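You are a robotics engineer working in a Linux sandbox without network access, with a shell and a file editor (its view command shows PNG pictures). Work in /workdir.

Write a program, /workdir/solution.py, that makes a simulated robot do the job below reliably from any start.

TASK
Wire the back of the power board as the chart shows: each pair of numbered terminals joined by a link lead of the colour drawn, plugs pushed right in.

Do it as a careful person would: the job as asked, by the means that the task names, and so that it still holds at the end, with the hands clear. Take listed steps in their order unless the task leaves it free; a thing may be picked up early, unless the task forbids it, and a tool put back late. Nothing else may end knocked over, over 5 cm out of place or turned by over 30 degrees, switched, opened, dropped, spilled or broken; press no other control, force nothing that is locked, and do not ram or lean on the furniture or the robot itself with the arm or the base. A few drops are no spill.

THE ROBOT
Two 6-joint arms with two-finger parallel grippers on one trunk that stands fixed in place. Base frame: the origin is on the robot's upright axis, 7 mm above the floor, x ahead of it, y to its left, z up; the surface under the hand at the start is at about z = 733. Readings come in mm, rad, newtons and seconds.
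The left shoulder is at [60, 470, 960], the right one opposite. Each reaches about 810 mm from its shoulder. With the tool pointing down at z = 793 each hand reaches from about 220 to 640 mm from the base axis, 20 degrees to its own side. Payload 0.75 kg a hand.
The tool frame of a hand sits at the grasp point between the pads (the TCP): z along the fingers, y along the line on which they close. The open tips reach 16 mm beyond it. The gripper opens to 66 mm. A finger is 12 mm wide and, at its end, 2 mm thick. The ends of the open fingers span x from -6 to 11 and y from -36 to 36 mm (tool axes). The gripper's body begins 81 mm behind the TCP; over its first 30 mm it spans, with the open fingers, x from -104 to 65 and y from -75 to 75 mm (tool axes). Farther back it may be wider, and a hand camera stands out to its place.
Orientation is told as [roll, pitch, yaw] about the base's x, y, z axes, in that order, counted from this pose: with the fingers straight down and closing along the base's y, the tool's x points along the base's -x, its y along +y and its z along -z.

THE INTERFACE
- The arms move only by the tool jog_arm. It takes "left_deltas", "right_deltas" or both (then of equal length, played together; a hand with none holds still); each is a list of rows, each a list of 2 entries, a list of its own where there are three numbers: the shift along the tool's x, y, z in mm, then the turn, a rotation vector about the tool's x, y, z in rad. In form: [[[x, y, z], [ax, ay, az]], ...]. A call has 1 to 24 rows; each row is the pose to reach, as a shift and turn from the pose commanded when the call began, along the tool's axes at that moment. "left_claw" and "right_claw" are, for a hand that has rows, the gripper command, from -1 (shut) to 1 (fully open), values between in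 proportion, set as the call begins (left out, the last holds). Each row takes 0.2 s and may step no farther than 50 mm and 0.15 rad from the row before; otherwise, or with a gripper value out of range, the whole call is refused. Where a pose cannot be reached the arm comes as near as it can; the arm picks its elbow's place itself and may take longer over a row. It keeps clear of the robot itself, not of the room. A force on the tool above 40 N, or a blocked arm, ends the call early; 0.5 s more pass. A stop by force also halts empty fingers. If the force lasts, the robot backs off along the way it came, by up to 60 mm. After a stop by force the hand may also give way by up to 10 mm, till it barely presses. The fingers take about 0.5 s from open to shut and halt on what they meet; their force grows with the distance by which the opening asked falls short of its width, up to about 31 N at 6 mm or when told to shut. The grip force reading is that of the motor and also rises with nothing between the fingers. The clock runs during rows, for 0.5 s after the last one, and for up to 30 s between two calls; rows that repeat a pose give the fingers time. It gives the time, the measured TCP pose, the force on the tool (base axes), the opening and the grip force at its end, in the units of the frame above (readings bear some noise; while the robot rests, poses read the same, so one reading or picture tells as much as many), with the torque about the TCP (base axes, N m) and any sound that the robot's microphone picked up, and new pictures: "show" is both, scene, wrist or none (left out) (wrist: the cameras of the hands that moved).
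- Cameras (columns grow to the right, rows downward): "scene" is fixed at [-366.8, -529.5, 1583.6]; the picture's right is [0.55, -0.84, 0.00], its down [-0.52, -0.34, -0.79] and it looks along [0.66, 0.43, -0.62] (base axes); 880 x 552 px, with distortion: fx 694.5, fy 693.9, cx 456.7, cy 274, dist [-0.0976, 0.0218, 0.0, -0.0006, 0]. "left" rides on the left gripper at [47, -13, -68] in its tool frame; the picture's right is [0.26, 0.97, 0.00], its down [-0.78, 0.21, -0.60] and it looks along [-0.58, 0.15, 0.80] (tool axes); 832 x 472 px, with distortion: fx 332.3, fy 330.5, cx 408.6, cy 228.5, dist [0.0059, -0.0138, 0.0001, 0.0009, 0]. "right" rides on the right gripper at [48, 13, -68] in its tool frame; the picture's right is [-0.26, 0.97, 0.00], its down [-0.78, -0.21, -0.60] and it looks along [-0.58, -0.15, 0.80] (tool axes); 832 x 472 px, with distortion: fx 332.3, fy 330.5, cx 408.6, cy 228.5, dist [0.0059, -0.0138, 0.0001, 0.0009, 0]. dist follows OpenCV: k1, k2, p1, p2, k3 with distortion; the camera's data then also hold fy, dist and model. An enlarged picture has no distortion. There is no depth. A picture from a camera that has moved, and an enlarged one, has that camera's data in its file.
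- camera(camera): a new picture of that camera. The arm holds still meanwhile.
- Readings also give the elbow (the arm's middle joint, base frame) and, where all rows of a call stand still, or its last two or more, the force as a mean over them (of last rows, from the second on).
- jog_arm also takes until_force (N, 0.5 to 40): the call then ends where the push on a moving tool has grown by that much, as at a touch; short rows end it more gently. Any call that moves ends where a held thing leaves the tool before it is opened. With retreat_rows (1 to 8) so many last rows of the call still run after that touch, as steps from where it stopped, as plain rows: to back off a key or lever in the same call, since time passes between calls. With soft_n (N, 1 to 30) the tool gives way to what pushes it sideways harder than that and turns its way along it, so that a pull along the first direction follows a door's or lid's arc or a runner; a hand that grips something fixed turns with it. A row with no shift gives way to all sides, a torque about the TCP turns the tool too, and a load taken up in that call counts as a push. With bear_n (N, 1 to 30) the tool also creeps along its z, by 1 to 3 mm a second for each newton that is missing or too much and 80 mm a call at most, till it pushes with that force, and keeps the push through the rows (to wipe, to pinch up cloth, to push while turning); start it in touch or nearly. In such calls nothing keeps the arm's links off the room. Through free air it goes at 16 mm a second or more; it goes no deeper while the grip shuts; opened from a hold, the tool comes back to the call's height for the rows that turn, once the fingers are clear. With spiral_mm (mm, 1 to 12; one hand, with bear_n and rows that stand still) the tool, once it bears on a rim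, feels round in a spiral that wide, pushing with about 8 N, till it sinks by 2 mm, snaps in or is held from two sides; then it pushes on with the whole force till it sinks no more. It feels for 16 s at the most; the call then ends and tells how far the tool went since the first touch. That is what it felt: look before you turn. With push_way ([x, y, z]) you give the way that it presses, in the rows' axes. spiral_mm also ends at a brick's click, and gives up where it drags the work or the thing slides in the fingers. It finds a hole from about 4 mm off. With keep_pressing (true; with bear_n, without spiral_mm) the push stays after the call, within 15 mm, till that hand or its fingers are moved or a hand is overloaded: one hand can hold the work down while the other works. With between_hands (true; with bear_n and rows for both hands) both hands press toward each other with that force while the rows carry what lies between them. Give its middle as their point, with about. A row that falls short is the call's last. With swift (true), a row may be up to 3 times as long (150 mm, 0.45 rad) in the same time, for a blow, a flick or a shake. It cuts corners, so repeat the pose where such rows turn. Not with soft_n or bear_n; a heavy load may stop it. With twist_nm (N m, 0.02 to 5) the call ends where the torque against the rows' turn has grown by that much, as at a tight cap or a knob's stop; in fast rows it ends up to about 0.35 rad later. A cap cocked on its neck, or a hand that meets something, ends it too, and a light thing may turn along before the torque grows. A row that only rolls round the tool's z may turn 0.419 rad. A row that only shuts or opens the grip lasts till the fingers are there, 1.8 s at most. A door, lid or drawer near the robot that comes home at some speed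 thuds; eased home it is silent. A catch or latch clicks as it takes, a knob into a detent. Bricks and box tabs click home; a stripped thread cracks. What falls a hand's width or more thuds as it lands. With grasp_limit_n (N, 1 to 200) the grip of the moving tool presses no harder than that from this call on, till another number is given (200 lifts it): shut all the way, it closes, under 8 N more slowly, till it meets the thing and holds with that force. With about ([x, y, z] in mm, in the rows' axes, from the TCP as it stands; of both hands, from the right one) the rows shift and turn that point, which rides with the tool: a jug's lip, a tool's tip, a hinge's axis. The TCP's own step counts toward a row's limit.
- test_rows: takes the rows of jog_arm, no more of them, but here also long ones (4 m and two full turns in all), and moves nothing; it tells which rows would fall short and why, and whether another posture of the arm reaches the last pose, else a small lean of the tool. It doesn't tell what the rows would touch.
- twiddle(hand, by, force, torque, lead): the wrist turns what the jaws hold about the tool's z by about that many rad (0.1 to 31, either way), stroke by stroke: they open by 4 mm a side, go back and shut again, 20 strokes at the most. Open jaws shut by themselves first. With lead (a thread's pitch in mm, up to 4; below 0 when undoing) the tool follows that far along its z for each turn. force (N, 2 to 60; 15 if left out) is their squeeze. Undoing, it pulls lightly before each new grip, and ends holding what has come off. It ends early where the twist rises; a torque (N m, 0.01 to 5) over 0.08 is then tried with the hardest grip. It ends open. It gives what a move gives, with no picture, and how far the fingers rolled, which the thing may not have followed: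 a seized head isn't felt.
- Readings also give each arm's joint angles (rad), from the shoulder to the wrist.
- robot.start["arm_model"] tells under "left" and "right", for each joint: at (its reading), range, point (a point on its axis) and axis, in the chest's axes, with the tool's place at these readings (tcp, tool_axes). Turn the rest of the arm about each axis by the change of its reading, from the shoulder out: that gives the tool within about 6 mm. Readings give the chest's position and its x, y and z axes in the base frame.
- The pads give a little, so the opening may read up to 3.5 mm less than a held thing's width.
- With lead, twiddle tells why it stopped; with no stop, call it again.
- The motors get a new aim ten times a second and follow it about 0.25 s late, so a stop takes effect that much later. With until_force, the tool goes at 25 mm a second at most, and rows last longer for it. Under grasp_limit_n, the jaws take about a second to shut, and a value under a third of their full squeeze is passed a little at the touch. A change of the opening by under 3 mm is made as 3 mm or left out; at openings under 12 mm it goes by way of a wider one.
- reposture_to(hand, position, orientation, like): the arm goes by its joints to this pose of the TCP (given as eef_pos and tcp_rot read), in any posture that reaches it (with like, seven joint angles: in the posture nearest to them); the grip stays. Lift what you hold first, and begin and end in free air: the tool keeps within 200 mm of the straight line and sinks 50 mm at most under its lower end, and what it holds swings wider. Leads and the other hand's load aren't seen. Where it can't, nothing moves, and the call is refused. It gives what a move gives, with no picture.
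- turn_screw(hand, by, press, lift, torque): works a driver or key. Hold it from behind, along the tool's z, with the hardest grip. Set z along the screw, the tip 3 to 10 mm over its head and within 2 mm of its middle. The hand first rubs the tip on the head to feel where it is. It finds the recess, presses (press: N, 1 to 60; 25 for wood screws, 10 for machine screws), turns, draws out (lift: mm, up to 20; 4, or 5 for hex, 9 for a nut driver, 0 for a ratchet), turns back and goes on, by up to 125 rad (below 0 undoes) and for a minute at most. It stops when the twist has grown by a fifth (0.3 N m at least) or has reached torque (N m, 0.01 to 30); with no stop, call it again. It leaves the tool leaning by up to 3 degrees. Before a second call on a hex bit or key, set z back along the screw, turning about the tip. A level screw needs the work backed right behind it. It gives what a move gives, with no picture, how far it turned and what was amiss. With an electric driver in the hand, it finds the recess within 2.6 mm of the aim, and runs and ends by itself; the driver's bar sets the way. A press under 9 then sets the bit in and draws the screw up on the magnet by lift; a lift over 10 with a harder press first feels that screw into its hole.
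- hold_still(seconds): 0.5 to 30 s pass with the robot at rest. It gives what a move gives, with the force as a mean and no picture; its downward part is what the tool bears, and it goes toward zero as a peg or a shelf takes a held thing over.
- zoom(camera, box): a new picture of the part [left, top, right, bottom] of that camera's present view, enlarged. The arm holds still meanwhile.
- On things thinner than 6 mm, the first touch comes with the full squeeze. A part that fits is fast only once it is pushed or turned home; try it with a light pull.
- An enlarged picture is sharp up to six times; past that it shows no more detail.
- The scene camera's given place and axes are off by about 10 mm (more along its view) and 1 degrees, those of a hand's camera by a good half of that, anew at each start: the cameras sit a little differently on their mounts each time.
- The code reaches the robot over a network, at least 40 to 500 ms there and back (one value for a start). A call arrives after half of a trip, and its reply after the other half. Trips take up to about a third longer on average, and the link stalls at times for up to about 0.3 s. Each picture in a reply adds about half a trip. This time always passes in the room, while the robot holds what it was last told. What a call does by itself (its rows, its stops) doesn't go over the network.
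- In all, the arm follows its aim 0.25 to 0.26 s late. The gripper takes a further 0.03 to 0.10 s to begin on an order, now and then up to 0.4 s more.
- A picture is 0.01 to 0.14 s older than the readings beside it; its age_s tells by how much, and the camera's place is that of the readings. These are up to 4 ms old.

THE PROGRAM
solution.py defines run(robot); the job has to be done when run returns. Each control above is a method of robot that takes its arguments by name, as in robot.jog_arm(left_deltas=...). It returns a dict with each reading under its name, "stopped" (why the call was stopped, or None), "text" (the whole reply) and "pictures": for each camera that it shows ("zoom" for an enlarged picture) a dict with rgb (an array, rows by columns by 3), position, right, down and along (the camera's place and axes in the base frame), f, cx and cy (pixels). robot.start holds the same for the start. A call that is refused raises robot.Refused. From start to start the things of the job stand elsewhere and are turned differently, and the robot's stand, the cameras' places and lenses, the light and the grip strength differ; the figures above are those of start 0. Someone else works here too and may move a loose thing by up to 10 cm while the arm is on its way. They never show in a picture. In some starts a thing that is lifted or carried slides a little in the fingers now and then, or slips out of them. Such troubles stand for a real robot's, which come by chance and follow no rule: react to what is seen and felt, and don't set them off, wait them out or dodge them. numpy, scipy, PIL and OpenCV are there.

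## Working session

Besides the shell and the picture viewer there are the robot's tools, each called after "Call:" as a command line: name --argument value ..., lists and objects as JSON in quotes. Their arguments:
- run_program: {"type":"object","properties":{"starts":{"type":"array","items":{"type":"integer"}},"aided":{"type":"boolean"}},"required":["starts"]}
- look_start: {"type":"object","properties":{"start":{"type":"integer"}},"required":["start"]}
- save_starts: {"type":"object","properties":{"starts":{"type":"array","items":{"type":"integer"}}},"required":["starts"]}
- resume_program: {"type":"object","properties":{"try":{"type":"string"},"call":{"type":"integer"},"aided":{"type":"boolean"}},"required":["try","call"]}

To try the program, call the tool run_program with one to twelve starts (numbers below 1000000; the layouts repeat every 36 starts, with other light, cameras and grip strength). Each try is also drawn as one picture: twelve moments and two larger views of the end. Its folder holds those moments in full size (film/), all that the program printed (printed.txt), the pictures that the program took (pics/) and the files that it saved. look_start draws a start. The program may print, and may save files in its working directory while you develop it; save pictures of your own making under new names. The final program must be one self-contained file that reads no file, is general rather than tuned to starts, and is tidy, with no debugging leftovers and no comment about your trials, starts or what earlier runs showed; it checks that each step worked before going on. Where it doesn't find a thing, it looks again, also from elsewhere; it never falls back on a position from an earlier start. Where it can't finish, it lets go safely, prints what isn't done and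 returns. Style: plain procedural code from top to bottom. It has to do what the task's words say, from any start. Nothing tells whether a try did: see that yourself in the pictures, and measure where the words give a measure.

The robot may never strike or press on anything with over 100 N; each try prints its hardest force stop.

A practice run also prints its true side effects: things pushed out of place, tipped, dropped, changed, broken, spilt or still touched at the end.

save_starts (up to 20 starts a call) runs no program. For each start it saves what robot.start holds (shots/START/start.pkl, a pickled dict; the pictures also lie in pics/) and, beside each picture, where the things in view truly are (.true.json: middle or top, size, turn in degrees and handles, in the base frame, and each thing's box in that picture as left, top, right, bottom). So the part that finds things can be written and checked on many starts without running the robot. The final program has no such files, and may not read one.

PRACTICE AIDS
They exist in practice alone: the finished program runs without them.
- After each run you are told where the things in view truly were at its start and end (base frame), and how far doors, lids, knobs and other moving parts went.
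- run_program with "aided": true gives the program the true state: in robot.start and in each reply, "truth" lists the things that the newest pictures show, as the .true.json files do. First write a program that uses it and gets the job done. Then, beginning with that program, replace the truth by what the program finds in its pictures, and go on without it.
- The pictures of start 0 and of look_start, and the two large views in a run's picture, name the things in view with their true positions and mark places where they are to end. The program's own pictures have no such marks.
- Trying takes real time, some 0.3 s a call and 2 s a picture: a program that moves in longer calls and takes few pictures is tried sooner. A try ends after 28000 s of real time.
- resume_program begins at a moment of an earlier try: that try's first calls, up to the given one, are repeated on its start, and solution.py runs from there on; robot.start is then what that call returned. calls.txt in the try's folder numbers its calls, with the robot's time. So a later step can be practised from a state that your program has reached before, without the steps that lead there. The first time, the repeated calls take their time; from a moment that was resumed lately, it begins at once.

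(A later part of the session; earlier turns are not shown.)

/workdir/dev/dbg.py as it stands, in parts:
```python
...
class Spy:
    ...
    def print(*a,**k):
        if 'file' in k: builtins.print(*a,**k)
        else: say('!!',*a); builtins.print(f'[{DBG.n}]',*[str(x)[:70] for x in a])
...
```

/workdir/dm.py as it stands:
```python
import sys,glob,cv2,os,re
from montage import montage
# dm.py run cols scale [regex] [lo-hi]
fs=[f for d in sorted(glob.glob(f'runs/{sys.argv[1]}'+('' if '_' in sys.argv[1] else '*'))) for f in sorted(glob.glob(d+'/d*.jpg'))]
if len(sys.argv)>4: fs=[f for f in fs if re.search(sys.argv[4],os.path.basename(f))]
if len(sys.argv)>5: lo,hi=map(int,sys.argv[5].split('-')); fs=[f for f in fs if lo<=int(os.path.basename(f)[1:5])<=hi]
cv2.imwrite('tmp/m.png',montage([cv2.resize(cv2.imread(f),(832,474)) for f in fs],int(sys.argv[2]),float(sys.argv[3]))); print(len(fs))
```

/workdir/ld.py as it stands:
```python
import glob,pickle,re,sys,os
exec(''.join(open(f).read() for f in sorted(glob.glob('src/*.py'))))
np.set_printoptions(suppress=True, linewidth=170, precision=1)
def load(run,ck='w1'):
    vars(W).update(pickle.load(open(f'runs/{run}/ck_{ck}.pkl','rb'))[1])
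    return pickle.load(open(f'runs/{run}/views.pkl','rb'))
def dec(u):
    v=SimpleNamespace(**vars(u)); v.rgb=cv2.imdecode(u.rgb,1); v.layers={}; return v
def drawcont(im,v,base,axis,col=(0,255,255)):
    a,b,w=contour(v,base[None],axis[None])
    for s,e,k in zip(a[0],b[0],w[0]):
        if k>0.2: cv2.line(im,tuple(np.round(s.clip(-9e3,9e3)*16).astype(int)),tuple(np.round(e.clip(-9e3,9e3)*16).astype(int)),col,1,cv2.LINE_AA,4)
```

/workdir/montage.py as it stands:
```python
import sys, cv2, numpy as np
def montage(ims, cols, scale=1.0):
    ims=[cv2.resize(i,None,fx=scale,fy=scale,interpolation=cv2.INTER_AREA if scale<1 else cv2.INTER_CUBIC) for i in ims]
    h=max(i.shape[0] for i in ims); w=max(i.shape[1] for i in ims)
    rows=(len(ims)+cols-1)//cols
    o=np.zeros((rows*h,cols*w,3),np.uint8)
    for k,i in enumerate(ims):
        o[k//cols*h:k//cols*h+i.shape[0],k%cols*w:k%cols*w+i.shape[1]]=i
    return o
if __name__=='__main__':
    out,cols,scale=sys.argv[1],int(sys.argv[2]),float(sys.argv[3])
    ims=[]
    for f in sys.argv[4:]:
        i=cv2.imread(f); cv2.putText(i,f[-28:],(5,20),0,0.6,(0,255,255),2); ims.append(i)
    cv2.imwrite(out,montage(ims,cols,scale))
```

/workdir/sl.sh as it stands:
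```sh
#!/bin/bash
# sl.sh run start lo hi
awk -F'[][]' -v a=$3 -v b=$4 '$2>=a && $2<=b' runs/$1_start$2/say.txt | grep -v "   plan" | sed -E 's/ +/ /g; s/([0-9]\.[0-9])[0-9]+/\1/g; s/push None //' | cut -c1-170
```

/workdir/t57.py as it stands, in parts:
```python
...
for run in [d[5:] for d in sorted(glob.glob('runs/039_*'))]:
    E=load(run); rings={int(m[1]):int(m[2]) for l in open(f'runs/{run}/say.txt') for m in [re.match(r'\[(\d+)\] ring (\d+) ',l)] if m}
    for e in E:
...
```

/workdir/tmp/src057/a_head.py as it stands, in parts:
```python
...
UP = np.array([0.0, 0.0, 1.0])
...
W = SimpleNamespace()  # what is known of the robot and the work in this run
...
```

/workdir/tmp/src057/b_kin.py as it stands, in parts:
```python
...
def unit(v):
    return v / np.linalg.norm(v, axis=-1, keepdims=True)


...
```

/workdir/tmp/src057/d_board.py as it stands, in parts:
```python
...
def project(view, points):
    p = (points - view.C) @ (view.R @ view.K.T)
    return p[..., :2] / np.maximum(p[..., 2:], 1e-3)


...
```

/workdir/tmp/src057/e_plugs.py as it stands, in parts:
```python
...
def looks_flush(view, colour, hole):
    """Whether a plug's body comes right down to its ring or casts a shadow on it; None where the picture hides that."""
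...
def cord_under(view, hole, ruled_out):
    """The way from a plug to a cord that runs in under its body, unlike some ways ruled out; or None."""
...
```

```bash
cd /workdir && cat src/e_plugs.py
```

```text
# ---------------------------------------------------------------- seeing plugs
# A plug's pose is its base, where the pin leaves the body, and its axis, along which the pin points.

def tint(view, colour):
    """How much each pixel has of a lead's colour: about 0 around it, 1 on it, and NaN behind the fingers."""
    if colour not in view.layers:
        r, g, b = cv2.split(np.log(cv2.GaussianBlur(view.rgb.astype(np.float32), (0, 0), 0.7) + 12))
        most, least = np.maximum(np.maximum(r, g), b), np.minimum(np.minimum(r, g), b)
        if colour == "red":
            amount = r - g - 0.2 - 0.5 * np.maximum(g - b - 0.3, 0)
        elif colour == "yellow":
            amount = g - b - 0.2 - 1.5 * np.maximum(np.abs(r - g - 0.2) - 0.25, 0)
        elif colour == "green":
            amount = g - r
        else:
            amount = np.percentile(most, 80) - 0.15 - most - 1.5 * np.maximum(most - least - 0.25, 0)
        amount = np.maximum(amount / 0.7, 0)
        hidden = np.zeros(amount.shape, np.uint8)
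        for side in (1, -1):
            fill_hull(hidden, project(view, view.tool[0] + finger_hull(view.width, side, 80) @ view.tool[1].T), 255)
        amount[cv2.dilate(hidden, None, iterations=int(view.K[0, 0] / 90)) > 0] = np.nan
        view.layers[colour] = amount
    return view.layers[colour]


def sample(image, pixels):
    return cv2.remap(image, pixels.astype(np.float32), None, cv2.INTER_LINEAR, borderValue=(np.nan,) * 3)


def outline(view, base, axis, half):
    """Pixels on the outlines of many plugs, and outward steps of a millimetre from them.

    Each row of `half` tells a point of one half: how far along the axis, the radius there, and the angle from the
    flank round that circle toward the pin.
    """
    out, radius, angle = np.concatenate([half, np.multiply(half, [1, 1, -1]) + [0, 0, np.pi]]).T
    sight = unit(base - view.C)
    across = unit(np.cross(axis, sight))
    along = np.cross(sight, across)
    slant = np.abs(np.sum(axis * sight, 1, keepdims=True))
    places = W.board[4] * np.stack([out, radius * np.cos(angle), radius * np.sin(angle)], 1)
    points = base[:, None] + places @ np.stack([axis, across, slant * along], 1)
    normals = np.stack([np.cos(angle), np.sin(angle)], 1) @ np.stack([(slant + 0.05) * across, along], 1)
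    pixels = project(view, points)
    return pixels, project(view, points + unit(normals)) - pixels


def likeness(view, colour, base, axis, reaches):
    """How well each of many poses fits the coloured body and tail of a plug in a picture, up to 1."""
    half = [(-t, RADIUS, 0) for t in np.linspace(1.5, BODY - 1.5, 9)] + [(0, RADIUS, a) for a in (0.6, 0.75, 0.9, 1.05)]
    half += [(-BODY, RADIUS, -0.55)] + [(-BODY - t, 3.6 - 0.1 * t, 0) for t in (4, 6.5, 9)]
    image, (pixels, outward) = tint(view, colour), outline(view, base, axis, half)
    core, pin = (sample(image, project(view, base[:, None] + W.board[4] * out[:, None] * axis[:, None]))
                 for out in (np.linspace(-5, -32, 8), np.linspace(7, 12, 3)))
    mean = np.nansum(core, 1, keepdims=True) / (np.isfinite(core).sum(1, keepdims=True) + 1e-6)
    score = (-0.5 * np.nan_to_num(np.abs(core - mean)).mean(1) - np.maximum(0.6 - mean[:, 0], 0)
             - 0.4 * np.nan_to_num(np.clip(pin - mean + 0.4, 0, 0.4)).mean(1))
    for reach in reaches:
        step = sample(image, pixels - reach * outward) - sample(image, pixels + reach * outward)
        score += np.nan_to_num(np.tanh(step / 0.4), nan=0.3).mean(1) / len(reaches)
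    return score


def edges(view, blur):
    """Each pixel's edge, as the cosine and sine of twice its direction, about as strong whatever its contrast."""
    if blur and blur not in view.layers:
        view.layers[blur] = cv2.GaussianBlur(edges(view, 0), (0, 0), blur) * np.hypot(1, blur / 1.1)
    elif blur not in view.layers:
        light = np.sqrt(view.rgb.astype(np.float32) + 10)
        down, right = np.gradient(cv2.GaussianBlur(light, (0, 0), 1.3), axis=(0, 1))
        field = ((down - 1j * right) ** 2).sum(2)
        power = np.abs(field)
        shading = cv2.morphologyEx(power, cv2.MORPH_OPEN, disc(9))
        field /= cv2.dilate(power, disc(5)) + 12 * np.median(power) + 6 * shading + 1e-9
        view.layers[0] = cv2.merge([field.real, field.imag])
    return view.layers[blur]


def contour(view, base, axis):
    """The edges that many plugs show: pixels of both ends of each short piece, and how much it counts."""
    sight = unit(base - view.C)
    across = unit(np.cross(axis, sight))
    frame = np.stack([axis, across, np.cross(axis, across)], 1) * W.board[4]
    slant = np.sum(axis * sight, 1, keepdims=True)
    face, covered = np.clip(-12 * slant, 0, 1), 4.6 * slant / np.sqrt(1.0001 - slant ** 2)
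    quarter, pin = np.linspace(0, np.pi / 2, 6), np.linspace(0, PIN - 2, 11)
    lines = [(np.linspace(1 - BODY, -8, 7), RADIUS, 0, 0.5), (np.linspace(-8, 0, 6), RADIUS, 0, 1),
             (0, RADIUS, quarter, 2 - 0.8 * face), (0, RADIUS, -0.7 * quarter, 2 * face),
             (0.4 - BODY, RADIUS - 0.2, quarter, 1), (pin, 1.75, 0, np.clip((pin[1:] - covered) / 1.2, 0, 1)),
             (PIN - np.array([2, 1, 0, 0, 0]), [1.75, 1.45, 1.1, 1.1, 1.1], [0, 0.1, 0.3, 0.9, np.pi / 2], 3)]
    starts, ends, weights = [], [], []
    for out, radius, angle, weight in lines:
        for side in (1, -1):
            points = np.stack(np.broadcast_arrays(out, side * np.cos(angle) * radius, np.sin(angle) * radius), 1)
            starts.append(points[:-1])
            ends.append(points[1:])
            weights.append(weight * np.ones((len(base), len(points) - 1)))
    starts, ends = (base[:, None] + np.concatenate(points) @ frame for points in (starts, ends))
    return project(view, starts), project(view, ends), np.hstack(weights) * (ends[..., 2] > view.floor)


def traced(view, base, axis, blur):
    """How much of the contours of many plugs runs along edges, less what finds none."""
    starts, ends, weights = contour(view, base, axis)
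    x, y = np.moveaxis(ends - starts, 2, 0)
    found = sample(edges(view, blur), (starts + ends) / 2)
    length = np.hypot(x, y) + 1e-6
    along = (found[..., 0] * (x * x - y * y) + found[..., 1] * 2 * x * y) / length ** 2
    millimetre = view.K[0, 0] / np.linalg.norm(base - view.C, axis=1)
    return np.nansum(weights * length * (np.clip(along, 0, 0.9) - 0.3), 1) / millimetre / 50


def refine(rate, base, axis, spread, turn, rounds=14):
    """The pose near the given one that is rated best, by a shrinking random search."""
    rng = np.random.default_rng(0)
    best = mean = np.r_[base, axis]
    scatter = np.diag(np.r_[np.ones(3) * spread, np.ones(3) * turn] ** 2)
    for _ in range(rounds):
        poses = np.vstack([best, rng.multivariate_normal(mean, scatter, 400)])
        poses[:, 3:] = unit(poses[:, 3:])
        scores = rate(poses[:, :3], poses[:, 3:])
        elite = poses[np.argsort(-scores)[:40]]
        scatter = 0.15 * scatter + 0.85 * (elite - mean).T @ (elite - mean) / len(elite)
        best, mean = elite[0], elite.mean(0)
    return SimpleNamespace(base=best[:3], axis=best[3:], score=scores.max())


def best_fit(views, colour, guesses, unlikely):
    """The plug that fits enlarged pictures best, starting from groups of guessed bases and axes.

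    A plug in plain view scores over 0.45, and one behind a cord about 0.25.
    """
    def rate(blur):
        def rated(base, axis):
            return np.mean([(1 if blur > 1 else 0.5) * likeness(view, colour, base, axis, (1.0,))
                            + traced(view, base, axis, blur) for view in views], 0) - unlikely(base, axis)
        return rated

    def leading(fits, count):
        return sorted(fits, key=lambda fit: -fit.score)[:count]

    fits = []
    for bases, axes in guesses:
        scores = rate(4)(bases, axes)
        fits.append(SimpleNamespace(base=bases[scores.argmax()], axis=axes[scores.argmax()], score=scores.max()))
    fits = [refine(rate(2), fit.base, fit.axis, 0.8, 0.045, 5) for fit in leading(fits, 8)]
    plug = leading([refine(rate(len(views) - 1), fit.base, fit.axis, 0.35, 0.02, 10) for fit in leading(fits, 4)], 1)[0]
    plug.colour, plug.view = colour, views[-1]
    return plug


def disc(size):
    return cv2.getStructuringElement(cv2.MORPH_ELLIPSE, (size, size))


def find_plugs(view, colour, around, reach):
    """The plugs of a colour that seem to lie on the level of a point and within reach of it."""
    corner, size, half = around - [reach, reach, 0], int(2 * reach), W.board[4] * BODY / 2
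    top = np.nan_to_num(top_view(view, corner, (size, size), 1.0, tint(view, colour)))
    blob = cv2.erode(top, disc(5)) - cv2.morphologyEx(top, cv2.MORPH_OPEN, disc(25))
    blob[::2] = blob[:, ::2] = 0
    rows, columns = np.nonzero((blob > 0.2) & (top > 0.5))
    seeds = corner + np.stack([columns, rows, 0 * rows], 1)[np.argsort(-blob[rows, columns])[:2500]]
    if not len(seeds):
        return []
    axes = np.array([heading(yaw) for yaw in np.arange(24) * np.pi / 12])
    scores = np.array([likeness(view, colour, seeds + half * axis, 0 * seeds + axis, (2.0,)) for axis in axes])
    plugs = []
    while scores.max() > 0.35 and len(plugs) < 3 + reach / 18:
        way, seed = np.unravel_index(scores.argmax(), scores.shape)
        plug = max((refine(lambda b, a: likeness(view, colour, b, a, (1.0, 2.0)), seeds[seed] + half * axis, axis,
                           [2, 2, 0], [0.12, 0.12, 0], 5) for axis in (axes[way], -axes[way])), key=lambda p: p.score)
        plug.colour, plug.view = colour, view
        plugs.append(plug)
        scores[:, (off_plug(plug, seeds) < 6) | (np.linalg.norm(seeds - seeds[seed], axis=1) < 4)] = 0
    return plugs


def off_plug(plug, points):
    """Distances from the stretch of a plug's axis that runs through its body and tail."""
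    along = np.clip((points - plug.base) @ plug.axis, -W.board[4] * (BODY + TAIL), 0)
    return np.linalg.norm(points - plug.base - along[..., None] * plug.axis, axis=-1)


def middle(plug):
    return plug.base - W.board[4] * BODY / 2 * plug.axis


def resting_plug(views, guess):
    """The pose of a loose plug that was taken to lie flat; it may lean or hang, and point either way."""
    out, radius = W.board[4] * np.array([[PIN, 0, -BODY / 2, -BODY, -BODY - TAIL], [1.1, RADIUS, RADIUS, RADIUS, 2.6]])

    def unlikely(base, axis):
        points = (base[:, None] + out[:, None] * axis[:, None]).reshape(-1, 3)
        gaps = (points[:, 2] - ground(points)).reshape(-1, 5) - radius * np.hypot(axis[:, :1], axis[:, 1:2])
        return 0.04 * np.log1p((gaps.min(1) / 3) ** 2) + 0.015 * np.log1p((axis[:, 2] / 0.1) ** 2)

    sight = unit(middle(guess) - guess.view.C)
    across = unit(np.cross(guess.axis, sight))
    along, aside, rise = np.mgrid[-10:11:2.0, -3:4:1.5, -18:56:6.0].reshape(3, -1, 1)
    middles = middle(guess) + along * np.cross(sight, across) + aside * across + rise * sight / min(sight[2], -0.5)
    axes = [from_rotvec(turn * across) @ guess.axis for turn in np.arange(24) * np.pi / 12]
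    guesses = [(middles + W.board[4] * BODY / 2 * axis, 0 * middles + axis)
               for axis in axes if abs(axis @ sight) < 0.95]
    plug = best_fit(views, guess.colour, guesses, unlikely)
    if plug.colour == "black" and not any(gleams(view, plug) for view in views):
        plug.score *= 0.5
    return plug


def gleams(view, plug):
    """Whether a black plug has the bright steel pin that tells it from a shadow."""
    out, aside = np.mgrid[3:12:1.0, -1.2:1.3:0.3][..., None]
    pin = plug.base + out * plug.axis + aside * unit(np.cross(plug.axis, plug.base - view.C))
    steel, body = (np.log(sample(view.rgb.astype(np.float32), project(view, points)) + 12)
                   for points in (pin, pin - 20 * plug.axis))
    return np.percentile((2 * steel.min(2) - steel.max(2)).max(1), 65) > np.median(body) + 0.75


def ring_near(view, number):
    """Where a picture shows a socket's ring, or None."""
    hole = socket_at(number)
    rings = find_rings(view, hole - [14, 14, 0], (112, 112), 0.25)
    rings = rings[np.linalg.norm(rings - hole, axis=1) < 5]
    return rings[0] if len(rings) else None


def is_bare(view, number):
    """Whether a picture plainly shows a socket with nothing in it: brass all round its hole, and none in the middle."""
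    ring = ring_near(view, number)
    if ring is None:
        return False
    places = ring + np.array([0.7, 4.2, 7.5])[:, None, None] * [heading(k * np.pi / 6) for k in range(12)]
    red, green, blue = np.log(sample(view.rgb.astype(np.float32), project(view, places)) + 12).T
    middle, brass, block = np.sort(np.minimum(red, green + 0.15) - blue, 0).T
    return brass[2] > max(middle[-2], block[8]) + 0.25


def standing_plug(view, colour, number):
    """The plug that stands in a socket, or None."""
    hole, view.floor = socket_at(number), level(10)

    def unlikely(base, axis):
        return (0.05 * np.sum(np.cross(hole - base, axis) ** 2, 1) + 3 * np.sum(axis[:, :2] ** 2, 1)
                + 0.05 * np.maximum(np.abs(base[:, 2] - hole[2] - 5) - 7, 0))

    x, y, rise = np.mgrid[-0.16:0.17:0.04, -0.16:0.17:0.04, -1:1.1:1].reshape(3, -1)
    axes = unit(np.stack([x, y, 0 * x - 1], 1))
    plug = best_fit([view], colour, [(hole - (gap + rise)[:, None] * axes, axes) for gap in range(0, 13, 3)], unlikely)
    return plug if plug.score > 0.18 else None


def looks_flush(view, colour, hole):
    """Whether a plug's body comes right down to its ring or casts a shadow on it; None where the picture hides that."""
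    sight, rim = unit(hole - view.C), 5.5 * W.board[4]
    across = unit(np.cross(sight, UP))
    plane = np.stack([across, np.cross(across, sight)])
    light = np.log(cv2.GaussianBlur(view.rgb.astype(np.float32), (0, 0), 1.5) + 12)
    arc = rim * np.array([(np.sin(a), np.cos(a) * sight[2]) for a in np.linspace(-1.4, 1.4, 41)])
    middles = np.mgrid[-5:5:0.15, -5:5:0.15].reshape(2, -1, 1).transpose(1, 2, 0)
    outer, inner = (sample(light, project(view, hole + (middles + k * arc) @ plane))[..., 2] for k in (1.07, 0.93))
    steps = np.nan_to_num(outer - inner).clip(0, 0.5)
    best = steps.sum(1).argmax()
    places = middles[best] + arc[9:-9, None] + np.arange(1.1, 5, 0.2)[:, None] * [0, 1]
    pixels = project(view, hole + places @ plane)
    columns = sample(light, pixels)
    shade = (columns[:, -5:].mean(1, keepdims=True) - columns[:, :10]).max(1)
    shown = (steps[best, 9:-9] > 0.25) & (sample(tint(view, colour), pixels[:, -5:]).min(1) > 0.4)
    return bool(np.median(shade.max(1)[shown]) < 0.45) if shown.sum() >= 7 and sight[2] > -0.9 else None


def cord_across(view, hole):
    """The way from a socket to a cord that seems to lie or hang across its rim, or None."""
    turn, off, along = np.mgrid[0:6.2:0.2, 0:6.1:0.75, -8:8.1:1].reshape(3, -1, 17)
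    for height, share in ((2, 1), (9, 0.6)):
        places = (share * off + 1j * along) * np.exp(1j * turn)
        pixels = project(view, hole + np.stack([places.real, places.imag, height + 0 * off], 2))
        covered = np.any([np.nan_to_num(sample(tint(view, colour), pixels)).min(1) > 0.55 for colour in COLOURS], 0)
        if covered.any():
            way = heading(np.angle(np.exp(2j * turn[covered, 0]).sum()) / 2)
            return way if (on_level(view, pixels[covered, 8], hole[2] + 2) - hole).sum(0) @ way > 0 else -way
    return None


def cord_under(view, hole, ruled_out):
    """The way from a plug to a cord that runs in under its body, unlike some ways ruled out; or None."""
    turn, bend, along = np.mgrid[0:6.2:0.15, -0.3:0.61:0.15, -15:15.1:1].reshape(3, -1, 31)
    sight = np.exp(1j * np.arctan2(*(hole - view.C)[1::-1]))
    tints = []
    for aside in (-3.3, 3.3, 0):
        places = (4.2 + aside + bend * np.maximum(np.abs(along) - 3, 0) + 1j * along) * np.exp(1j * turn)
        pixels = project(view, hole + np.stack([places.real, places.imag, 1.8 + 0 * turn], 2))
        tints.append([sample(tint(view, colour), pixels) for colour in set(W.fitted.values())])
    hidden = (np.abs(places) < 7) | (((places / sight).real > 0) & (np.abs((places / sight).imag) < 7))
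    ridge = np.minimum(np.array(tints[2]) - 0.55, tints[2] - np.fmax(tints[0], tints[1]))
    scores = np.nansum(np.where(hidden, 0, np.clip(5 * ridge, -0.5, 1)), 2).max(0)
    for way in ruled_out:
        scores[np.cos(turn[:, 0] - np.arctan2(way[1], way[0])) > 0.9] -= 2
    best = scores > max(scores.max() - 1.5, 2)
    return heading(np.angle(np.exp(1j * turn[best, 0]).sum())) if best.any() else None


def held_plug(view, colour):
    """The pose, in the tool's frame, of the plug between the fingers."""
    p, R = view.tool

    def unlikely(base, axis):
        off = np.cross(p + R @ GRIP - base, axis) @ R
        return 0.004 * (np.sum((off / [0.7, 1.5, 0.7]) ** 2, 1) + (axis @ R[:, 1] / 0.04) ** 2)

    guesses = []
    for around in np.arange(0.2, 2.3, 0.2):
        angle, out, aside = np.mgrid[around - 0.07:around + 0.1:0.07, 0:28:0.7, -2:3:2.0].reshape(3, -1, 1)
        axes = np.sin(angle) * R[:, 0] + np.cos(angle) * R[:, 2]
        guesses.append((p + R @ GRIP + out * axes + aside * np.cross(axes, R[:, 1]), axes))
    held = best_fit([view], colour, guesses, unlikely)
    held.base, held.axis = (held.base - p) @ R, held.axis @ R
    held.tip, held.angle = held.base + W.board[4] * PIN * held.axis, np.arctan2(held.axis[0], held.axis[2])
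    return held
```

```bash
cd /workdir && ./sl.sh 057 82 660 760 | grep -v " at \[" ; ./sl.sh 057 82 670 720 | grep " at \[" | tail -28; ls runs/057_start82 | grep -E "d0(6[4-9]|7[0-5])"; cat dev/dbg.py | head -150
```

```text
[669] held angle 52 y -0.0 out 17.5 tip [27.2 -0.0 30.7] s77 w 8.4 world y-197 t0 
[669] ring 7 None
[669] !! sweep [-0.9 -0.4]
[681] held angle 51 y -0.1 out 17.4 tip [27.1 -0.0 30.7 ] s69 w 8.4 world y-234 t0 
[681] ring 7 [0.5 0.0 0. ]
[692] LANDED [ 0.4 0.5 -9.1 ]
[705] PRESS right gap 2.5 lean 0.7 w 5.7 d 730 F 3.8 was 4.2
[707] FLUSH 7 True
[708] back [-17. -14. -23.] 0.9 0.9
[715] SEATED 7 True []
[718] ck w3
[718] === FIT red 5 left
[722] confirm red [-153.3 -309.2 -39.2 ] [-0.9 0.3 -0.0] s51 t89 moved [ 0.4 1.1 -4.2] 
[723] confirm red [ -91.7 -298.2 -37.5] [-0.9 -0.4 0. ] s57 t90 moved [-0.4 -0.1 -2.6] 
[723] survey right red [-111. -304. -35.] [([-153, -309], 0.5), ([-92, -298], 0.5)]
[723] chosen [-153. -309. -39.] right
[729] inspect red [-153.5 -309.7 -36.6] [-0.9 0.3 -0. ] s81 t90 moved [-0.1 -0.4 2.4] 
[737] picked True w 7.9
[737] stage
[746] === FIT red 5 left
[752] confirm red [-136.0 -64.2 -35.1] [-0.4 -0.8 -0.0] s99 t87 moved [ 0.4 -0.1 -0.3] 
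[753] confirm red [-129.2 -177.4 -34.7] [-0.8 -0.5 -0.0] s100 t88 moved [ 0.3 0.4 -0.0] 
[753] survey left red [-125. -50. -35.] [([-136, -64], 0.9), ([-129, -177], 1.0)]
[753] chosen [-136. -64. -35.] left
[760] inspect red [-136.1 -63.7 -38.0] [-0.4 -0.8 -0.0] s76 t87 moved [-0.0 0.5 -2.8 ] 
[683] at [ 6.1 27.1 16.8] miss [0.3 0.3 1.0] F [0.3, 1.4, 2.5] w 8.4
[684] at [ 5.2 28.5 10.5] miss [-0.5 1.6 1.7] push [0. 0. 0.] F [-1.0, -0.5, 3.8] w 8.4
[685] at [ 6.3 27.9 10.6] miss [0.4 1.1 4.3] push [0. 0. 0.] F [-4.9, -7.7, 3.0] w 8.4
[686] at [ 6.5 27.0 12.5] miss [ 0.2 -0.9 -1.9] push [0. 0. 0.] F [1.4, -0.1, -3.5] w 8.4
[687] at [11.6 29.3 13.2] miss [-0.5 -0.5 -0.2] F [-7.4, -9.8, 2.1] w 8.4
[688] at [12.6 30.5 8.3] miss [0.3 0.7 1.2] push [-0. -0. -1.5] F [-3.9, -7.6, 5.6] w 8.4
[689] at [12.4 30.3 6.4 ] miss [-0.1 -0.2 0.6] push [-0. -0. -4.] F [-3.1, -4.0, 7.7] w 8.4
[690] at [12.3 30.0 2.8] miss [-0.2 -0.5 -1.0] push [-0. -0. -8.] F [0.3, -0.4, 12.0] w 8.4
[691] at [12.6 30.3 1.4] miss [ 0.0 -0.2 1.1] push [ -0. -0. -12.] F [-2.4, -4.8, 17.8] w 8.4
[692] at [12.6 30.2 1.7] miss [-0.0 -0.1 0.2] push [0. 0. 0.] F [-2.5, -5.7, 0.9] w 8.4
[694] at [10.3 29.9 18.1] miss [-0.6 0.8 0.1] F [7.0, 10.9, -5.1] w 15.4
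[695] at [10.5 29.1 17.2] miss [-0.5 -0.0 -0.7] F [3.9, 8.2, -4.7] w 15.4
[697] at [10.6 29.2 16.8] miss [-0.4 0.1 -0.4] push [ 0. 0. -12.] F [-1.2, -1.4, 18.3] w 5.5
[698] at [10.9 28.3 14.7] miss [-0.0 -0.7 -2.0] push [ 0. 0. -18.2] F [-1.5, -3.2, 24.2] w 5.5
[699] at [10.8 28.0 14.1] miss [-0.1 -1.0 -0.5] push [ 0. 0. -22.9] F [-2.3, -3.2, 26.7] w 5.5
[700] at [11.2 27.7 13.7] miss [ 0.2 -1.4 -0.4] push [ 3. 0. -25.6] F [-5.7, -5.3, 30.9] w 5.5
[701] at [11.2 27.8 13.8] miss [ 0.2 -1.3 0.0] push [ -3. 0. -25.1] F [1.1, -3.5, 29.7] w 5.5
[702] at [11.2 28.0 13.8 ] miss [ 0.2 -1.0 -0.1 ] push [ 0. 3. -25.3] F [1.6, -1.3, 28.1] w 5.5
[703] at [11.2 27.4 13.6] miss [ 0.2 -1.6 -0.1] push [ 0. -3. -26.4] F [-2.8, -0.4, 30.1] w 5.5
[704] at [11.1 27.6 13.7] miss [ 0.1 -1.5 0.0] push [ 0. 0. -28.4] F [0.4, 1.7, 30.6] w 5.5
[705] at [11.0 28.6 15.3] miss [-0.1 1. 1.6] push [0. 0. 0.] F [0.5, 0.7, 3.8] w 5.5
[709] at [-6.4 16.4 -8.1] miss [ 0.3 0.8 -0.7] F [6.2, 8.9, -5.7] w 15.4
[710] at [-10.9 13.8 0.2] miss [0.0 0.9 0.2] F [4.7, 8.8, -5.4] w 15.4
[711] at [-15.6 9.6 8.2] miss [0.0 0.2 0.0] F [5.1, 8.7, -5.3] w 15.4
[712] at [-20.6 6.7 16.3] miss [-0.2 0.7 0.0] F [4.4, 8.3, -5.6] w 15.4
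[713] at [-25.2 1.7 24.8] miss [-0.1 -0.7 0.3] F [3.4, 6.5, -5.3] w 15.4
[714] at [-29.5 -0.7 32.8] miss [0.1 0.3 0.3 ] F [4.7, 8.3, -4.0] w 15.4
[715] at [-34.1 -4.2 41.6] miss [0.1 0.3 0.8] F [4.4, 8.2, -4.3] w 15.4
d0640_held.jpg
d0645_held.jpg
d0657_held.jpg
d0669_held.jpg
d0681_held.jpg
d0707_seated.jpg
d0718_board.jpg
d0722_confirm.jpg
d0723_confirm.jpg
d0723_survey.jpg
d0729_inspect.jpg
d0752_confirm.jpg
d0753_confirm.jpg
d0753_survey.jpg
# ---------------------------------------------------------------- development only
import pickle, base64, zlib, time, traceback
np.set_printoptions(suppress=True, linewidth=170, precision=2)
LOG=[]; DBG=SimpleNamespace(n=0,truth=[],scene=None)
class Spy:
    def __init__(s,r): s.r=r; s.start=r.start; s.Refused=r.Refused; DBG.truth=r.start.get('truth') or []
    def __getattr__(s,name):
        def f(**kw):
            if DBG.n>2200: raise TimeoutError('call cap')
            out=getattr(s.r,name)(**kw); DBG.n+=1
            if out.get('truth'): DBG.truth=out['truth']
            LOG.append((DBG.n,name,kw,{k:v for k,v in out.items() if k!='pictures'}))
            return out
        return f
def checkpoint(name):
    st={k:v for k,v in vars(W).items() if k not in('robot',)}
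    st['reading']={k:v for k,v in W.reading.items() if k not in('pictures','truth')}
    pickle.dump((DBG.n,st),open(f'ck_{name}.pkl','wb')); say('ck',name)
def restore(robot):
    DBG.n,st=pickle.loads(zlib.decompress(base64.b64decode(STATE))); vars(W).update(st); W.robot=Spy(robot)
    W.at_rest=False
    if 'left_eef_pos' in robot.start: W.reading=robot.start
    if not hasattr(W,'aim'): W.aim={}; W.strain={}; forget_aim('left'); forget_aim('right')
def dump(): pickle.dump(LOG,open('log.pkl','wb'))
def tplugs(colour=''): return [t for t in DBG.truth if colour+' link plug' in t['name']]
def near(hand):
    p,R=pose(hand); t=min(tplugs(),key=lambda t:np.linalg.norm(t['centre']-p))
    return f"plug{t['centre']} y{t.get('yaw')} t{t.get('tilt')} intool{np.round(R.T@(np.array(t['centre'])-p),1)}"
def stt(h):
    r=W.reading; return f"p{np.round(pose(h)[0],1)} F{r[h+'_wrist_force']} w{r[h+'_gripper_width']} s{np.round(W.strain[h]*1000).astype(int)}"
def szoom(P,half=60):
    if DBG.scene is None: DBG.scene=as_view(W.robot.camera(camera='scene')['pictures']['scene'])
    u=project(DBG.scene,np.array(P,float))
    r=W.robot.zoom(camera='scene',box=[int(v) for v in (max(0,u[0]-half*1.75),max(0,u[1]-half),min(880,u[0]+half*1.75),min(552,u[1]+half))]); savepic((r['pictures']['zoom']['rgb']*1.4).clip(0,255).astype(np.uint8),'scene')
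def aimbox(hand,P,half):
    C,R=camera_pose(hand,*pose(hand)); u=project(SimpleNamespace(C=C,R=R,K=W.lens[hand]),np.array(P,float))
    w=half*832/472; x=np.clip(u[0],w,832-w); y=np.clip(u[1],half,472-half)
    return look(hand,(x-w,y-half,x+w,y+half))
rad=np.radians
def watch(hand,P,az,el,dist,go=True):
    """put a camera so that it sees P from about azimuth az, elevation el"""
    best=None; rng=np.random.default_rng(0)
    for k in range(6000):
        s=rng.uniform()**2; a,e,d=az+s*rng.uniform(-1,1),el+s*rng.uniform(-.1,.4),dist+s*rng.uniform(0,200)
        cost=abs(a-az)+abs(e-el)+(d-dist)/400
        if best is not None and cost>best[0]: continue
        R=attitude(a+rng.uniform(-.6,.6),rng.uniform(-.3,1.3),rng.uniform(-.3,.3)); C=P-d*(heading(a)*np.cos(e)-UP*np.sin(e))
        c0,A=camera_pose(hand,np.zeros(3),R); p=C-c0; x,y,z=A.T@(P-C)
        if z<=0 or abs(x/z)>.6 or not -.55<y/z<-.15 or p[2]<W.top+45: continue
        body=p+np.array([[65,0,-81],[65,0,-200],[0,0,-270]])@R.T
        if (body[:,2]<np.where(body[:,0]<220,870,810)).any(): continue
        q=inverse(hand,p,R)
        if joint_margin(hand,q)>0.05: best=(cost,q,(a,e,d))
    if best is None: print('no watch pose'); return
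    print('watch',np.array(best[2]))
    if go: swing(hand,best[1],width=66)
def lean_of(hand):
    """in-hand angle of the nearest plug from truth"""
    p,R=pose(hand); t=min(tplugs(),key=lambda t:np.linalg.norm(t['centre']-p)); a,b=rad(t.get('yaw',0)-90),rad(t['tilt'])
    c=[R.T@(s*heading(a)*np.sin(b)-UP*np.cos(b)) for s in(1,-1)]; c+=[-x for x in c]; d=min([x for x in c if x[0]+x[2]>0],key=lambda d:abs(d[1]))
    return 'inhand %.0f/%.0f'%(np.degrees(np.arctan2(d[0],d[2])),np.degrees(d[1]))

def drawplug(im,v,pl,col=(255,255,0),txt=None):
    s=W.board[4]; sight=unit(pl.base-v.C); ac=unit(np.cross(pl.axis,sight)); al=np.cross(sight,ac)*abs(pl.axis@sight)
    half=[(PIN,.4,1),(PIN,1.1,0),(PIN-2,1.75,0),(0,1.75,4.6),(0,3.6,3.5),(0,5,0),(-BODY,5,0),(-BODY,3.6,-3.5),(-BODY-TAIL,2.6,0)]
    P=pl.base+s*np.array(half+[(a,-b,c) for a,b,c in half[::-1]])@np.array([pl.axis,ac,al]); u=project(v,P)
    cv2.polylines(im,[np.round(u.clip(-9e3,9e3)*16).astype(np.int32)],True,col,1,cv2.LINE_AA,4)
    cv2.putText(im,txt if txt is not None else '%.2f'%pl.score,tuple(int(x) for x in u[0].clip(-9e3,9e3)+[14,0]),0,.5,col,1,cv2.LINE_AA)

DBG.k=0; DBG.views=[]; DBG.verbose=False
def keep(kind,v,**kw):
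    u=SimpleNamespace(**{k:x for k,x in vars(v).items() if k!='layers'}); u.rgb=cv2.imencode('.jpg',v.rgb,[1,97,cv2.IMWRITE_JPEG_SAMPLING_FACTOR,0x111111])[1]; u.board=W.board.copy()
    DBG.views.append((v.hand,kind,u,DBG.truth,kw))
def savepic(im,name):
    DBG.k+=1; cv2.putText(im,f'{DBG.n} {name}',(5,22),0,.7,(255,255,0),2); cv2.imwrite(f'd{DBG.n:04d}_{name}.jpg',im[...,::-1])
def truth_held(hand,colour):
    p,R=pose(hand); ts=tplugs(colour)
    if not ts: return ''
    t=min(ts,key=lambda t:np.linalg.norm(t['centre']-p)); return f"truth{t['centre']} y{t.get('yaw')} t{t.get('tilt')}" if np.linalg.norm(t['centre']-p)<60 else ''
def wrap(name,after=None,before=None):
    if name not in globals(): return
    f=globals()[name]
    def g(*a,**k):
        if before: before(*a,**k)
        r=f(*a,**k)
        if after: after(r,*a,**k)
        return r
    globals()[name]=g
def say(*a): print(f'[{DBG.n}]',*a,file=open('say.txt','a'))
def tnear(P,colour):
    ts=tplugs(colour)
    if not ts: return ''
    t=min(ts,key=lambda t:np.linalg.norm(t['centre']-P)); return 'truth d%s t%s'%(np.round(t['centre']-P).astype(int).tolist(),t.get('tilt')) if np.linalg.norm(t['centre']-P)<40 else ''
def _loose(r,v,colour,*a):
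    if not DBG.searching: return
    im=v.rgb.copy()
    for p in r: drawplug(im,v,p,(0,255,255))
    savepic(im,'survey'); keep('survey',v,colour=colour,n=DBG.n); say('survey',v.hand,colour,to_board(v.spot).round(),[(to_board(p.base)[:2].round().astype(int).tolist(),round(float(p.score),2)) for p in r])
DBG.searching=False
def _recognise(r,views,guess):
    kind='inspect' if len(views)>1 else 'confirm'; ims=[]
    for v in views:
        im=v.rgb.copy(); dot=project(v,middle(guess)).clip(-9e3,9e3).astype(int); cv2.circle(im,tuple(dot),4,(255,0,255),-1)
        if r is not None: drawcont(im,v,r.base,r.axis)
        ims.append(cv2.resize(im,(832,472)) if len(views)==1 else cv2.resize(im,(832,472))[:,208:624]); keep(kind,v,colour=guess.colour,n=DBG.n,base=guess.base,axis=guess.axis)
    savepic(np.hstack(ims),kind+('_no' if r is None else ''))
    if r is None: say(kind,'NONE',guess.colour,to_board(middle(guess)).round(),'%.2f'%guess.score)
    else: say(kind,r.colour,to_board(r.base),r.axis,'s%d'%(100*r.score),'t%.0f'%np.degrees(np.arccos(-r.axis[2])),'moved',r.base-guess.base,tnear(r.base-11*r.axis,r.colour))
def _held(r,v,colour,*a):
    hand=v.hand; p,R=v.tool; im=v.rgb.copy(); drawcont(im,v,p+R@r.base,R@r.axis); savepic(im,'held'); keep('held',v,colour=colour,n=DBG.n)
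    a=R@r.axis; say('held angle %.0f y %.1f out %.1f tip'%(np.degrees(r.angle),np.degrees(r.axis[1]),(r.base-GRIP)@r.axis),r.tip,'s%d'%(100*r.score),'w',opening(hand),'world y%.0f t%.0f'%(np.degrees(np.arctan2(a[1],a[0]))-90,np.degrees(np.arccos(-a[2]))),truth_held(hand,colour))
def _follow(r,hand,path,push=None,**k):
    if r: say('STOPPED',r)
    if DBG.verbose: p,R=pose(hand); g,A=forward(hand,path[-1]); say('   at',to_board(p+R@[10,0,35])*W.board[4],'miss',p-g+(R-A)@[10,0,35],'push',push,'F',W.reading[hand+'_wrist_force'],'w',opening(hand))
def verbose(on): return lambda *a,**k: setattr(DBG,'verbose',on)
def _flush(r,v,c,hole):
    n=int(np.linalg.norm(from_board(SOCKETS)-hole,axis=1).argmin())+1; savepic(v.rgb.copy(),'seated'); keep('seated',v,hole=hole,n=DBG.n,number=n,fitted=dict(W.fitted)); say('FLUSH',n,r)
def _seat(r,h,n,hole,gap):
    DBG.verbose=False
    ts=[t for t in tplugs() if np.linalg.norm((t['centre']-hole)[:2])<14]; say('SEATED',n,n in W.home,[(t['centre'],t.get('tilt')) for t in ts])
def _press(r,h,R,hole,gap,sway): say('PRESS %s gap %.2f lean %.2f w %.2f d %.0f F %.1f was %.1f'%(h,r,-R[2,0],opening(h)/W.board[4],distance(h,hole),pressing(h),gap))
def final_truth():
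    out={}
    for h,ns in (('left',range(1,9)),('right',range(9,15))):
        survey(h,from_board([-70,80*SIDE[h],0]))
        for n in ns:
            v=look_at(h,socket_at(n)+15*UP,20); keep('end',v,number=n,n=DBG.n); c=[l[0] for l in [("red",1,4),("red",5,6),("yellow",7,11),("yellow",8,9),("black",2,14),("black",10,12),("green",3,13)] if n in l[1:]][0]
            ts=[t for t in tplugs(c) if np.linalg.norm((t['centre']-socket_at(n))[:2])<14]
            out[n]=ts[0]['centre'][2] if ts else None
    zs=[z for z in out.values() if z]; m=np.median(zs) if zs else 0
    if zs: print('END z',m,'odd',{n:z and z-m for n,z in out.items() if z is None or abs(z-m)>1})
def overview(h):
    v=survey(h,from_board([-45,40*SIDE[h],0])); savepic(v.rgb.copy(),'board')
def hooks():
    global print
    import builtins
    def print(*a,**k):
        if 'file' in k: builtins.print(*a,**k)
        else: say('!!',*a); builtins.print(f'[{DBG.n}]',*[str(x)[:70] for x in a])
    wrap('look',lambda r,*a:setattr(DBG,'last',r)); wrap('loose_plugs',_loose); wrap('recognise',_recognise); wrap('held_plug',_held); wrap('follow',_follow)
    wrap('search',lambda r,l:(setattr(DBG,'searching',False),say('chosen',to_board(r[0].base).round(),r[1])),lambda l:setattr(DBG,'searching',True))
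    wrap('plan_grasp',lambda r,h,p,*a:say('   plan',h,'%.2f'%r.cost,getattr(r,'width',None),getattr(r,'usable',None)))
    wrap('pick',lambda r,h,*a:say('picked',r,'w',opening(h)))
    wrap('ring_near',lambda r,v,n:say('ring',n,None if r is None else r-socket_at(n)))
    wrap('press',_press); wrap('rise',lambda r,*a:r or print('SNAG')); wrap('back_out',lambda r,h,*a:say('back',(r[0]+r[1]@FINGERTIP-pose(h)[0]-pose(h)[1]@FINGERTIP).round(),np.arccos(-pose(h)[1][2,2]).round(2),np.arccos(-r[1][2,2]).round(2))); wrap('check_place',lambda r,h:keep('place',DBG.last,n=DBG.n)); wrap('rake',None,lambda h,hole,w:print('rake',w[:2])); wrap('sweep',None,lambda h,t,R,ring,w:print('sweep',w[:2])); wrap('looks_flush',_flush); wrap('feel_in',lambda r,*a:say('LANDED',r)); wrap('revisit',None,lambda h,n:print('revisit',n)); wrap('standing_plug',_standing); wrap('pick',verbose(False),verbose(True)); wrap('insert',verbose(False),verbose(True)); wrap('seat',_seat,verbose(True)); wrap('let_go',None,lambda *a:(setattr(DBG,'verbose',False),setattr(DBG,'searching',False),savepic(look(min(HANDS,key=lambda h:-np.linalg.norm(pose(h)[0]-parking(h)))).rgb.copy(),'trouble')))
    wrap('swivel',verbose(False),lambda h,held,a,*k:(say('swivel to %.0f'%np.degrees(a),k),setattr(DBG,'verbose',True)))
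    wrap('fit_plug',None,lambda l,n:say('=== FIT',l.colour,n,l.hand)); wrap('stage',None,lambda *a:say('stage'))
    wrap('tow',verbose(False),lambda *a:(print('tow'),setattr(DBG,'verbose',True))); wrap('find_cords',_cords)
    wrap('take_stock',lambda r:say('stock',{k:to_board(p)[:,:2].round().astype(int).tolist() for k,p in W.stock.items()}))
    DBG.wired=0
```

```bash
cd /workdir && python3 dm.py 057_start82 2 0.9 "held|seated|board" 680-718 && cat runs/057_start82/printed.txt | tail -40; cat t54.py | head -40
```

```text
3
[571] sweep [0.69 0.72]
[580] Socket 7: a plug sits awkwardly in the fingers
[645] sweep [0.85 0.53]
[657] sweep [0.9  0.43]
[669] sweep [-0.9  -0.43]
[1008] sweep [0.62 0.78]
[1421] Plugged in: 1 to 4 (red), 8 to 9 (yellow), 7 to 11 (yellow), 5 to 6 (red), 10 to 1
exec(open('ld.py').read())
from montage import montage
ims=[]
for run in sys.argv[3:]:
    for e in load(run):
        if e[1] not in sys.argv[1].split(','): continue
        v=dec(e[2]); n=e[4]['number']; hole=e[4].get('hole',socket_at(n)); s=unit(hole-v.C); a=unit(np.cross(s,UP)); u=np.cross(a,s)
        y,x=np.mgrid[16:-10:-.2,-13:13:.2][...,None]; im=cv2.remap(v.rgb,project(v,hole+x*a+y*u).astype(np.float32),None,1)[...,::-1]
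        im=(im*(220/np.percentile(im,90))).clip(0,255).astype(np.uint8); cv2.putText(im,'%s:%d'%(run[9:],n),(2,126),0,.45,(255,0,0),1); ims.append(im)
cv2.imwrite('tmp/m.png',montage(ims,int(sys.argv[2]),1)); print(len(ims))
```

View /workdir/tmp/m.png

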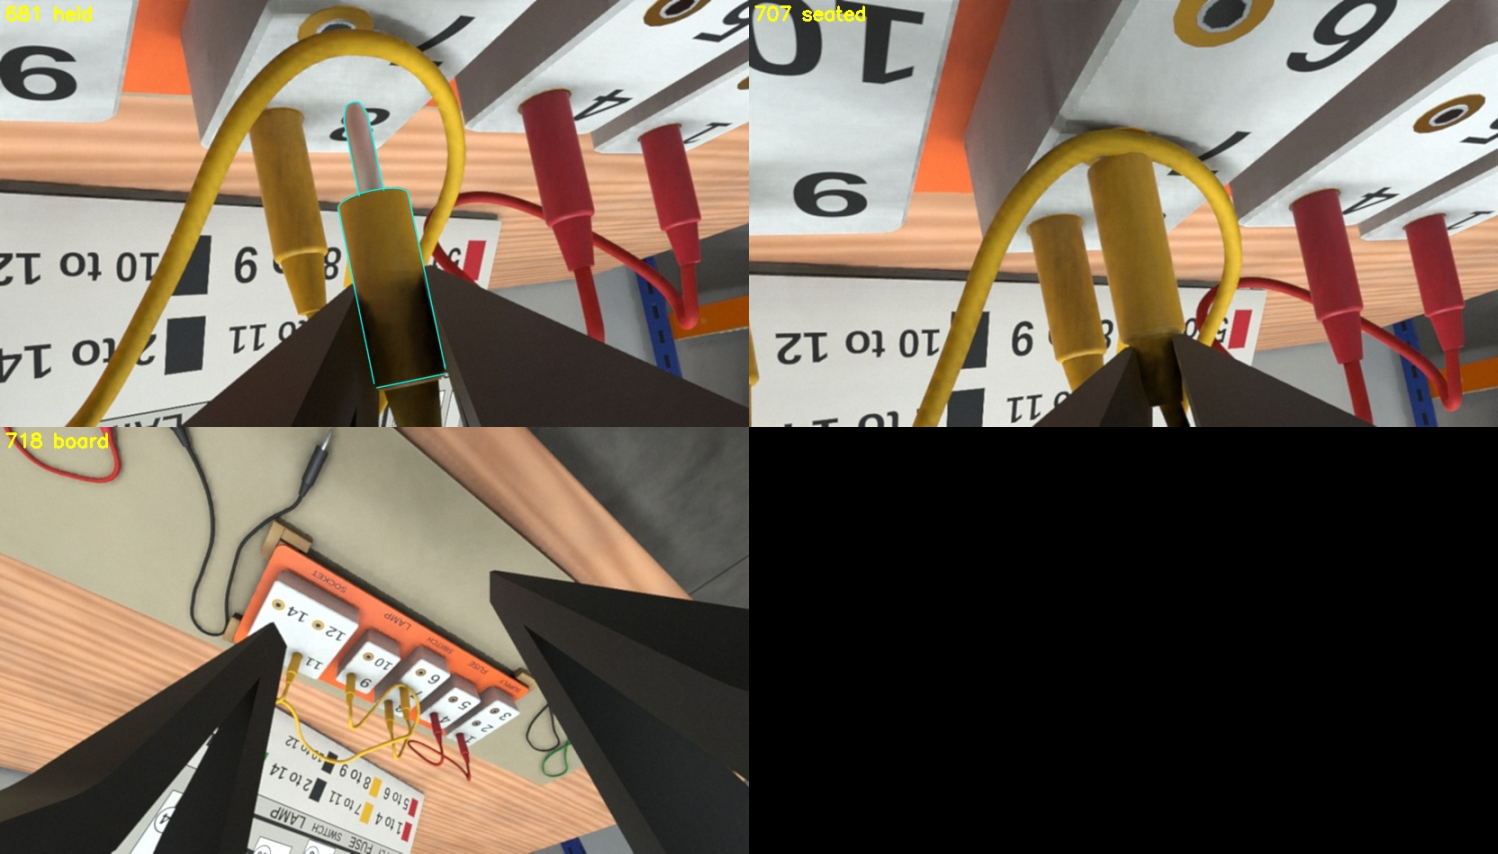

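```bash
cd /workdir && cat ld.py && ls runs | cut -d_ -f1 | uniq -c | tail -16 && cat > t77.py <<'EOF'
exec(open('ld.py').read())
import re,glob
from montage import montage
rows=[];ims=[]
for run in sys.argv[1:]:
    txt=open(f'runs/{run}/say.txt').read()
    pr={int(m[0]):float(m[1]) for m in re.findall(r'\[(\d+)\] PRESS \w+ gap (\S+)',txt)}
    for e in load(run):
        if e[1]!='seated': continue
        v=dec(e[2]); n=e[4]['number']; hole=e[4]['hole']; W.fitted=e[4]['fitted']
        k=max(x for x in pr if x<=e[4]['n']); g=pr[k]
        f=looks_flush(v,W.fitted[n],hole); c=cord_under(v,hole,[])
        rows.append((run,n,e[4]['n'],g,f,c is not None))
        if g>1.3 or c is not None or f is not True:
            s=unit(hole-v.C); a=unit(np.cross(s,UP)); u=np.cross(a,s)
            y,x=np.mgrid[20:-14:-.2,-17:17:.2][...,None]; im=cv2.remap(v.rgb,project(v,hole+x*a+y*u).astype(np.float32),None,1)[...,::-1]
            im=(im*(220/np.percentile(im,90))).clip(0,255).astype(np.uint8); cv2.putText(im,'%s/%s:%d'%(run[1:3],run[9:],n),(2,166),0,.45,(255,0,0),1); cv2.putText(im,'%.1f %s %s'%(g,str(f)[0],'C' if c is not None else ''),(2,14),0,.5,(255,0,255),2); ims.append((g,im))
ims.sort(key=lambda x:x[0])
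cv2.imwrite('tmp/m.png',montage([i for g,i in ims],10,1)); print(len(ims),len(rows))
for f in (True,None,False):
    for c in (False,True):
        g=np.array([r[3] for r in rows if r[4]==f and r[5]==c]); print(f,c,len(g),np.sort(g)[-25:].round(1))
EOF
OMP_NUM_THREADS=1 python3 t77.py $(ls runs | grep -E "^05[2367]_")
```

```text
import glob,pickle,re,sys,os
exec(''.join(open(f).read() for f in sorted(glob.glob('src/*.py'))))
np.set_printoptions(suppress=True, linewidth=170, precision=1)
def load(run,ck='w1'):
    vars(W).update(pickle.load(open(f'runs/{run}/ck_{ck}.pkl','rb'))[1])
    return pickle.load(open(f'runs/{run}/views.pkl','rb'))
def dec(u):
    v=SimpleNamespace(**vars(u)); v.rgb=cv2.imdecode(u.rgb,1); v.layers={}; return v
def drawcont(im,v,base,axis,col=(0,255,255)):
    a,b,w=contour(v,base[None],axis[None])
    for s,e,k in zip(a[0],b[0],w[0]):
        if k>0.2: cv2.line(im,tuple(np.round(s.clip(-9e3,9e3)*16).astype(int)),tuple(np.round(e.clip(-9e3,9e3)*16).astype(int)),col,1,cv2.LINE_AA,4)
      1 042
      1 043
      1 044
     12 045
     12 046
      1 047
      1 048
      1 049
      1 050
      6 051
     12 052
      8 053
     12 054
      2 055
      3 056
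     12 057
57 180
True False 126 [0.6 0.6 0.6 0.6 0.6 0.6 0.7 0.8 0.8 0.8 0.8 0.9 0.9 0.9 1.  1.  1.  1.  1.  1.  1.1 1.2 1.4 1.4 1.6]
True True 44 [0.2 0.2 0.3 0.4 0.5 0.5 0.6 0.6 0.6 0.7 0.8 0.8 0.8 0.9 0.9 1.  1.1 1.2 1.2 2.5 5.2 5.6 5.7 5.8 5.9]
None False 0 []
None True 4 [-1.  -0.8 -0.4  1. ]
False False 3 [3.4 4.3 4.4]
False True 3 [1.7 2.  2.6]
```

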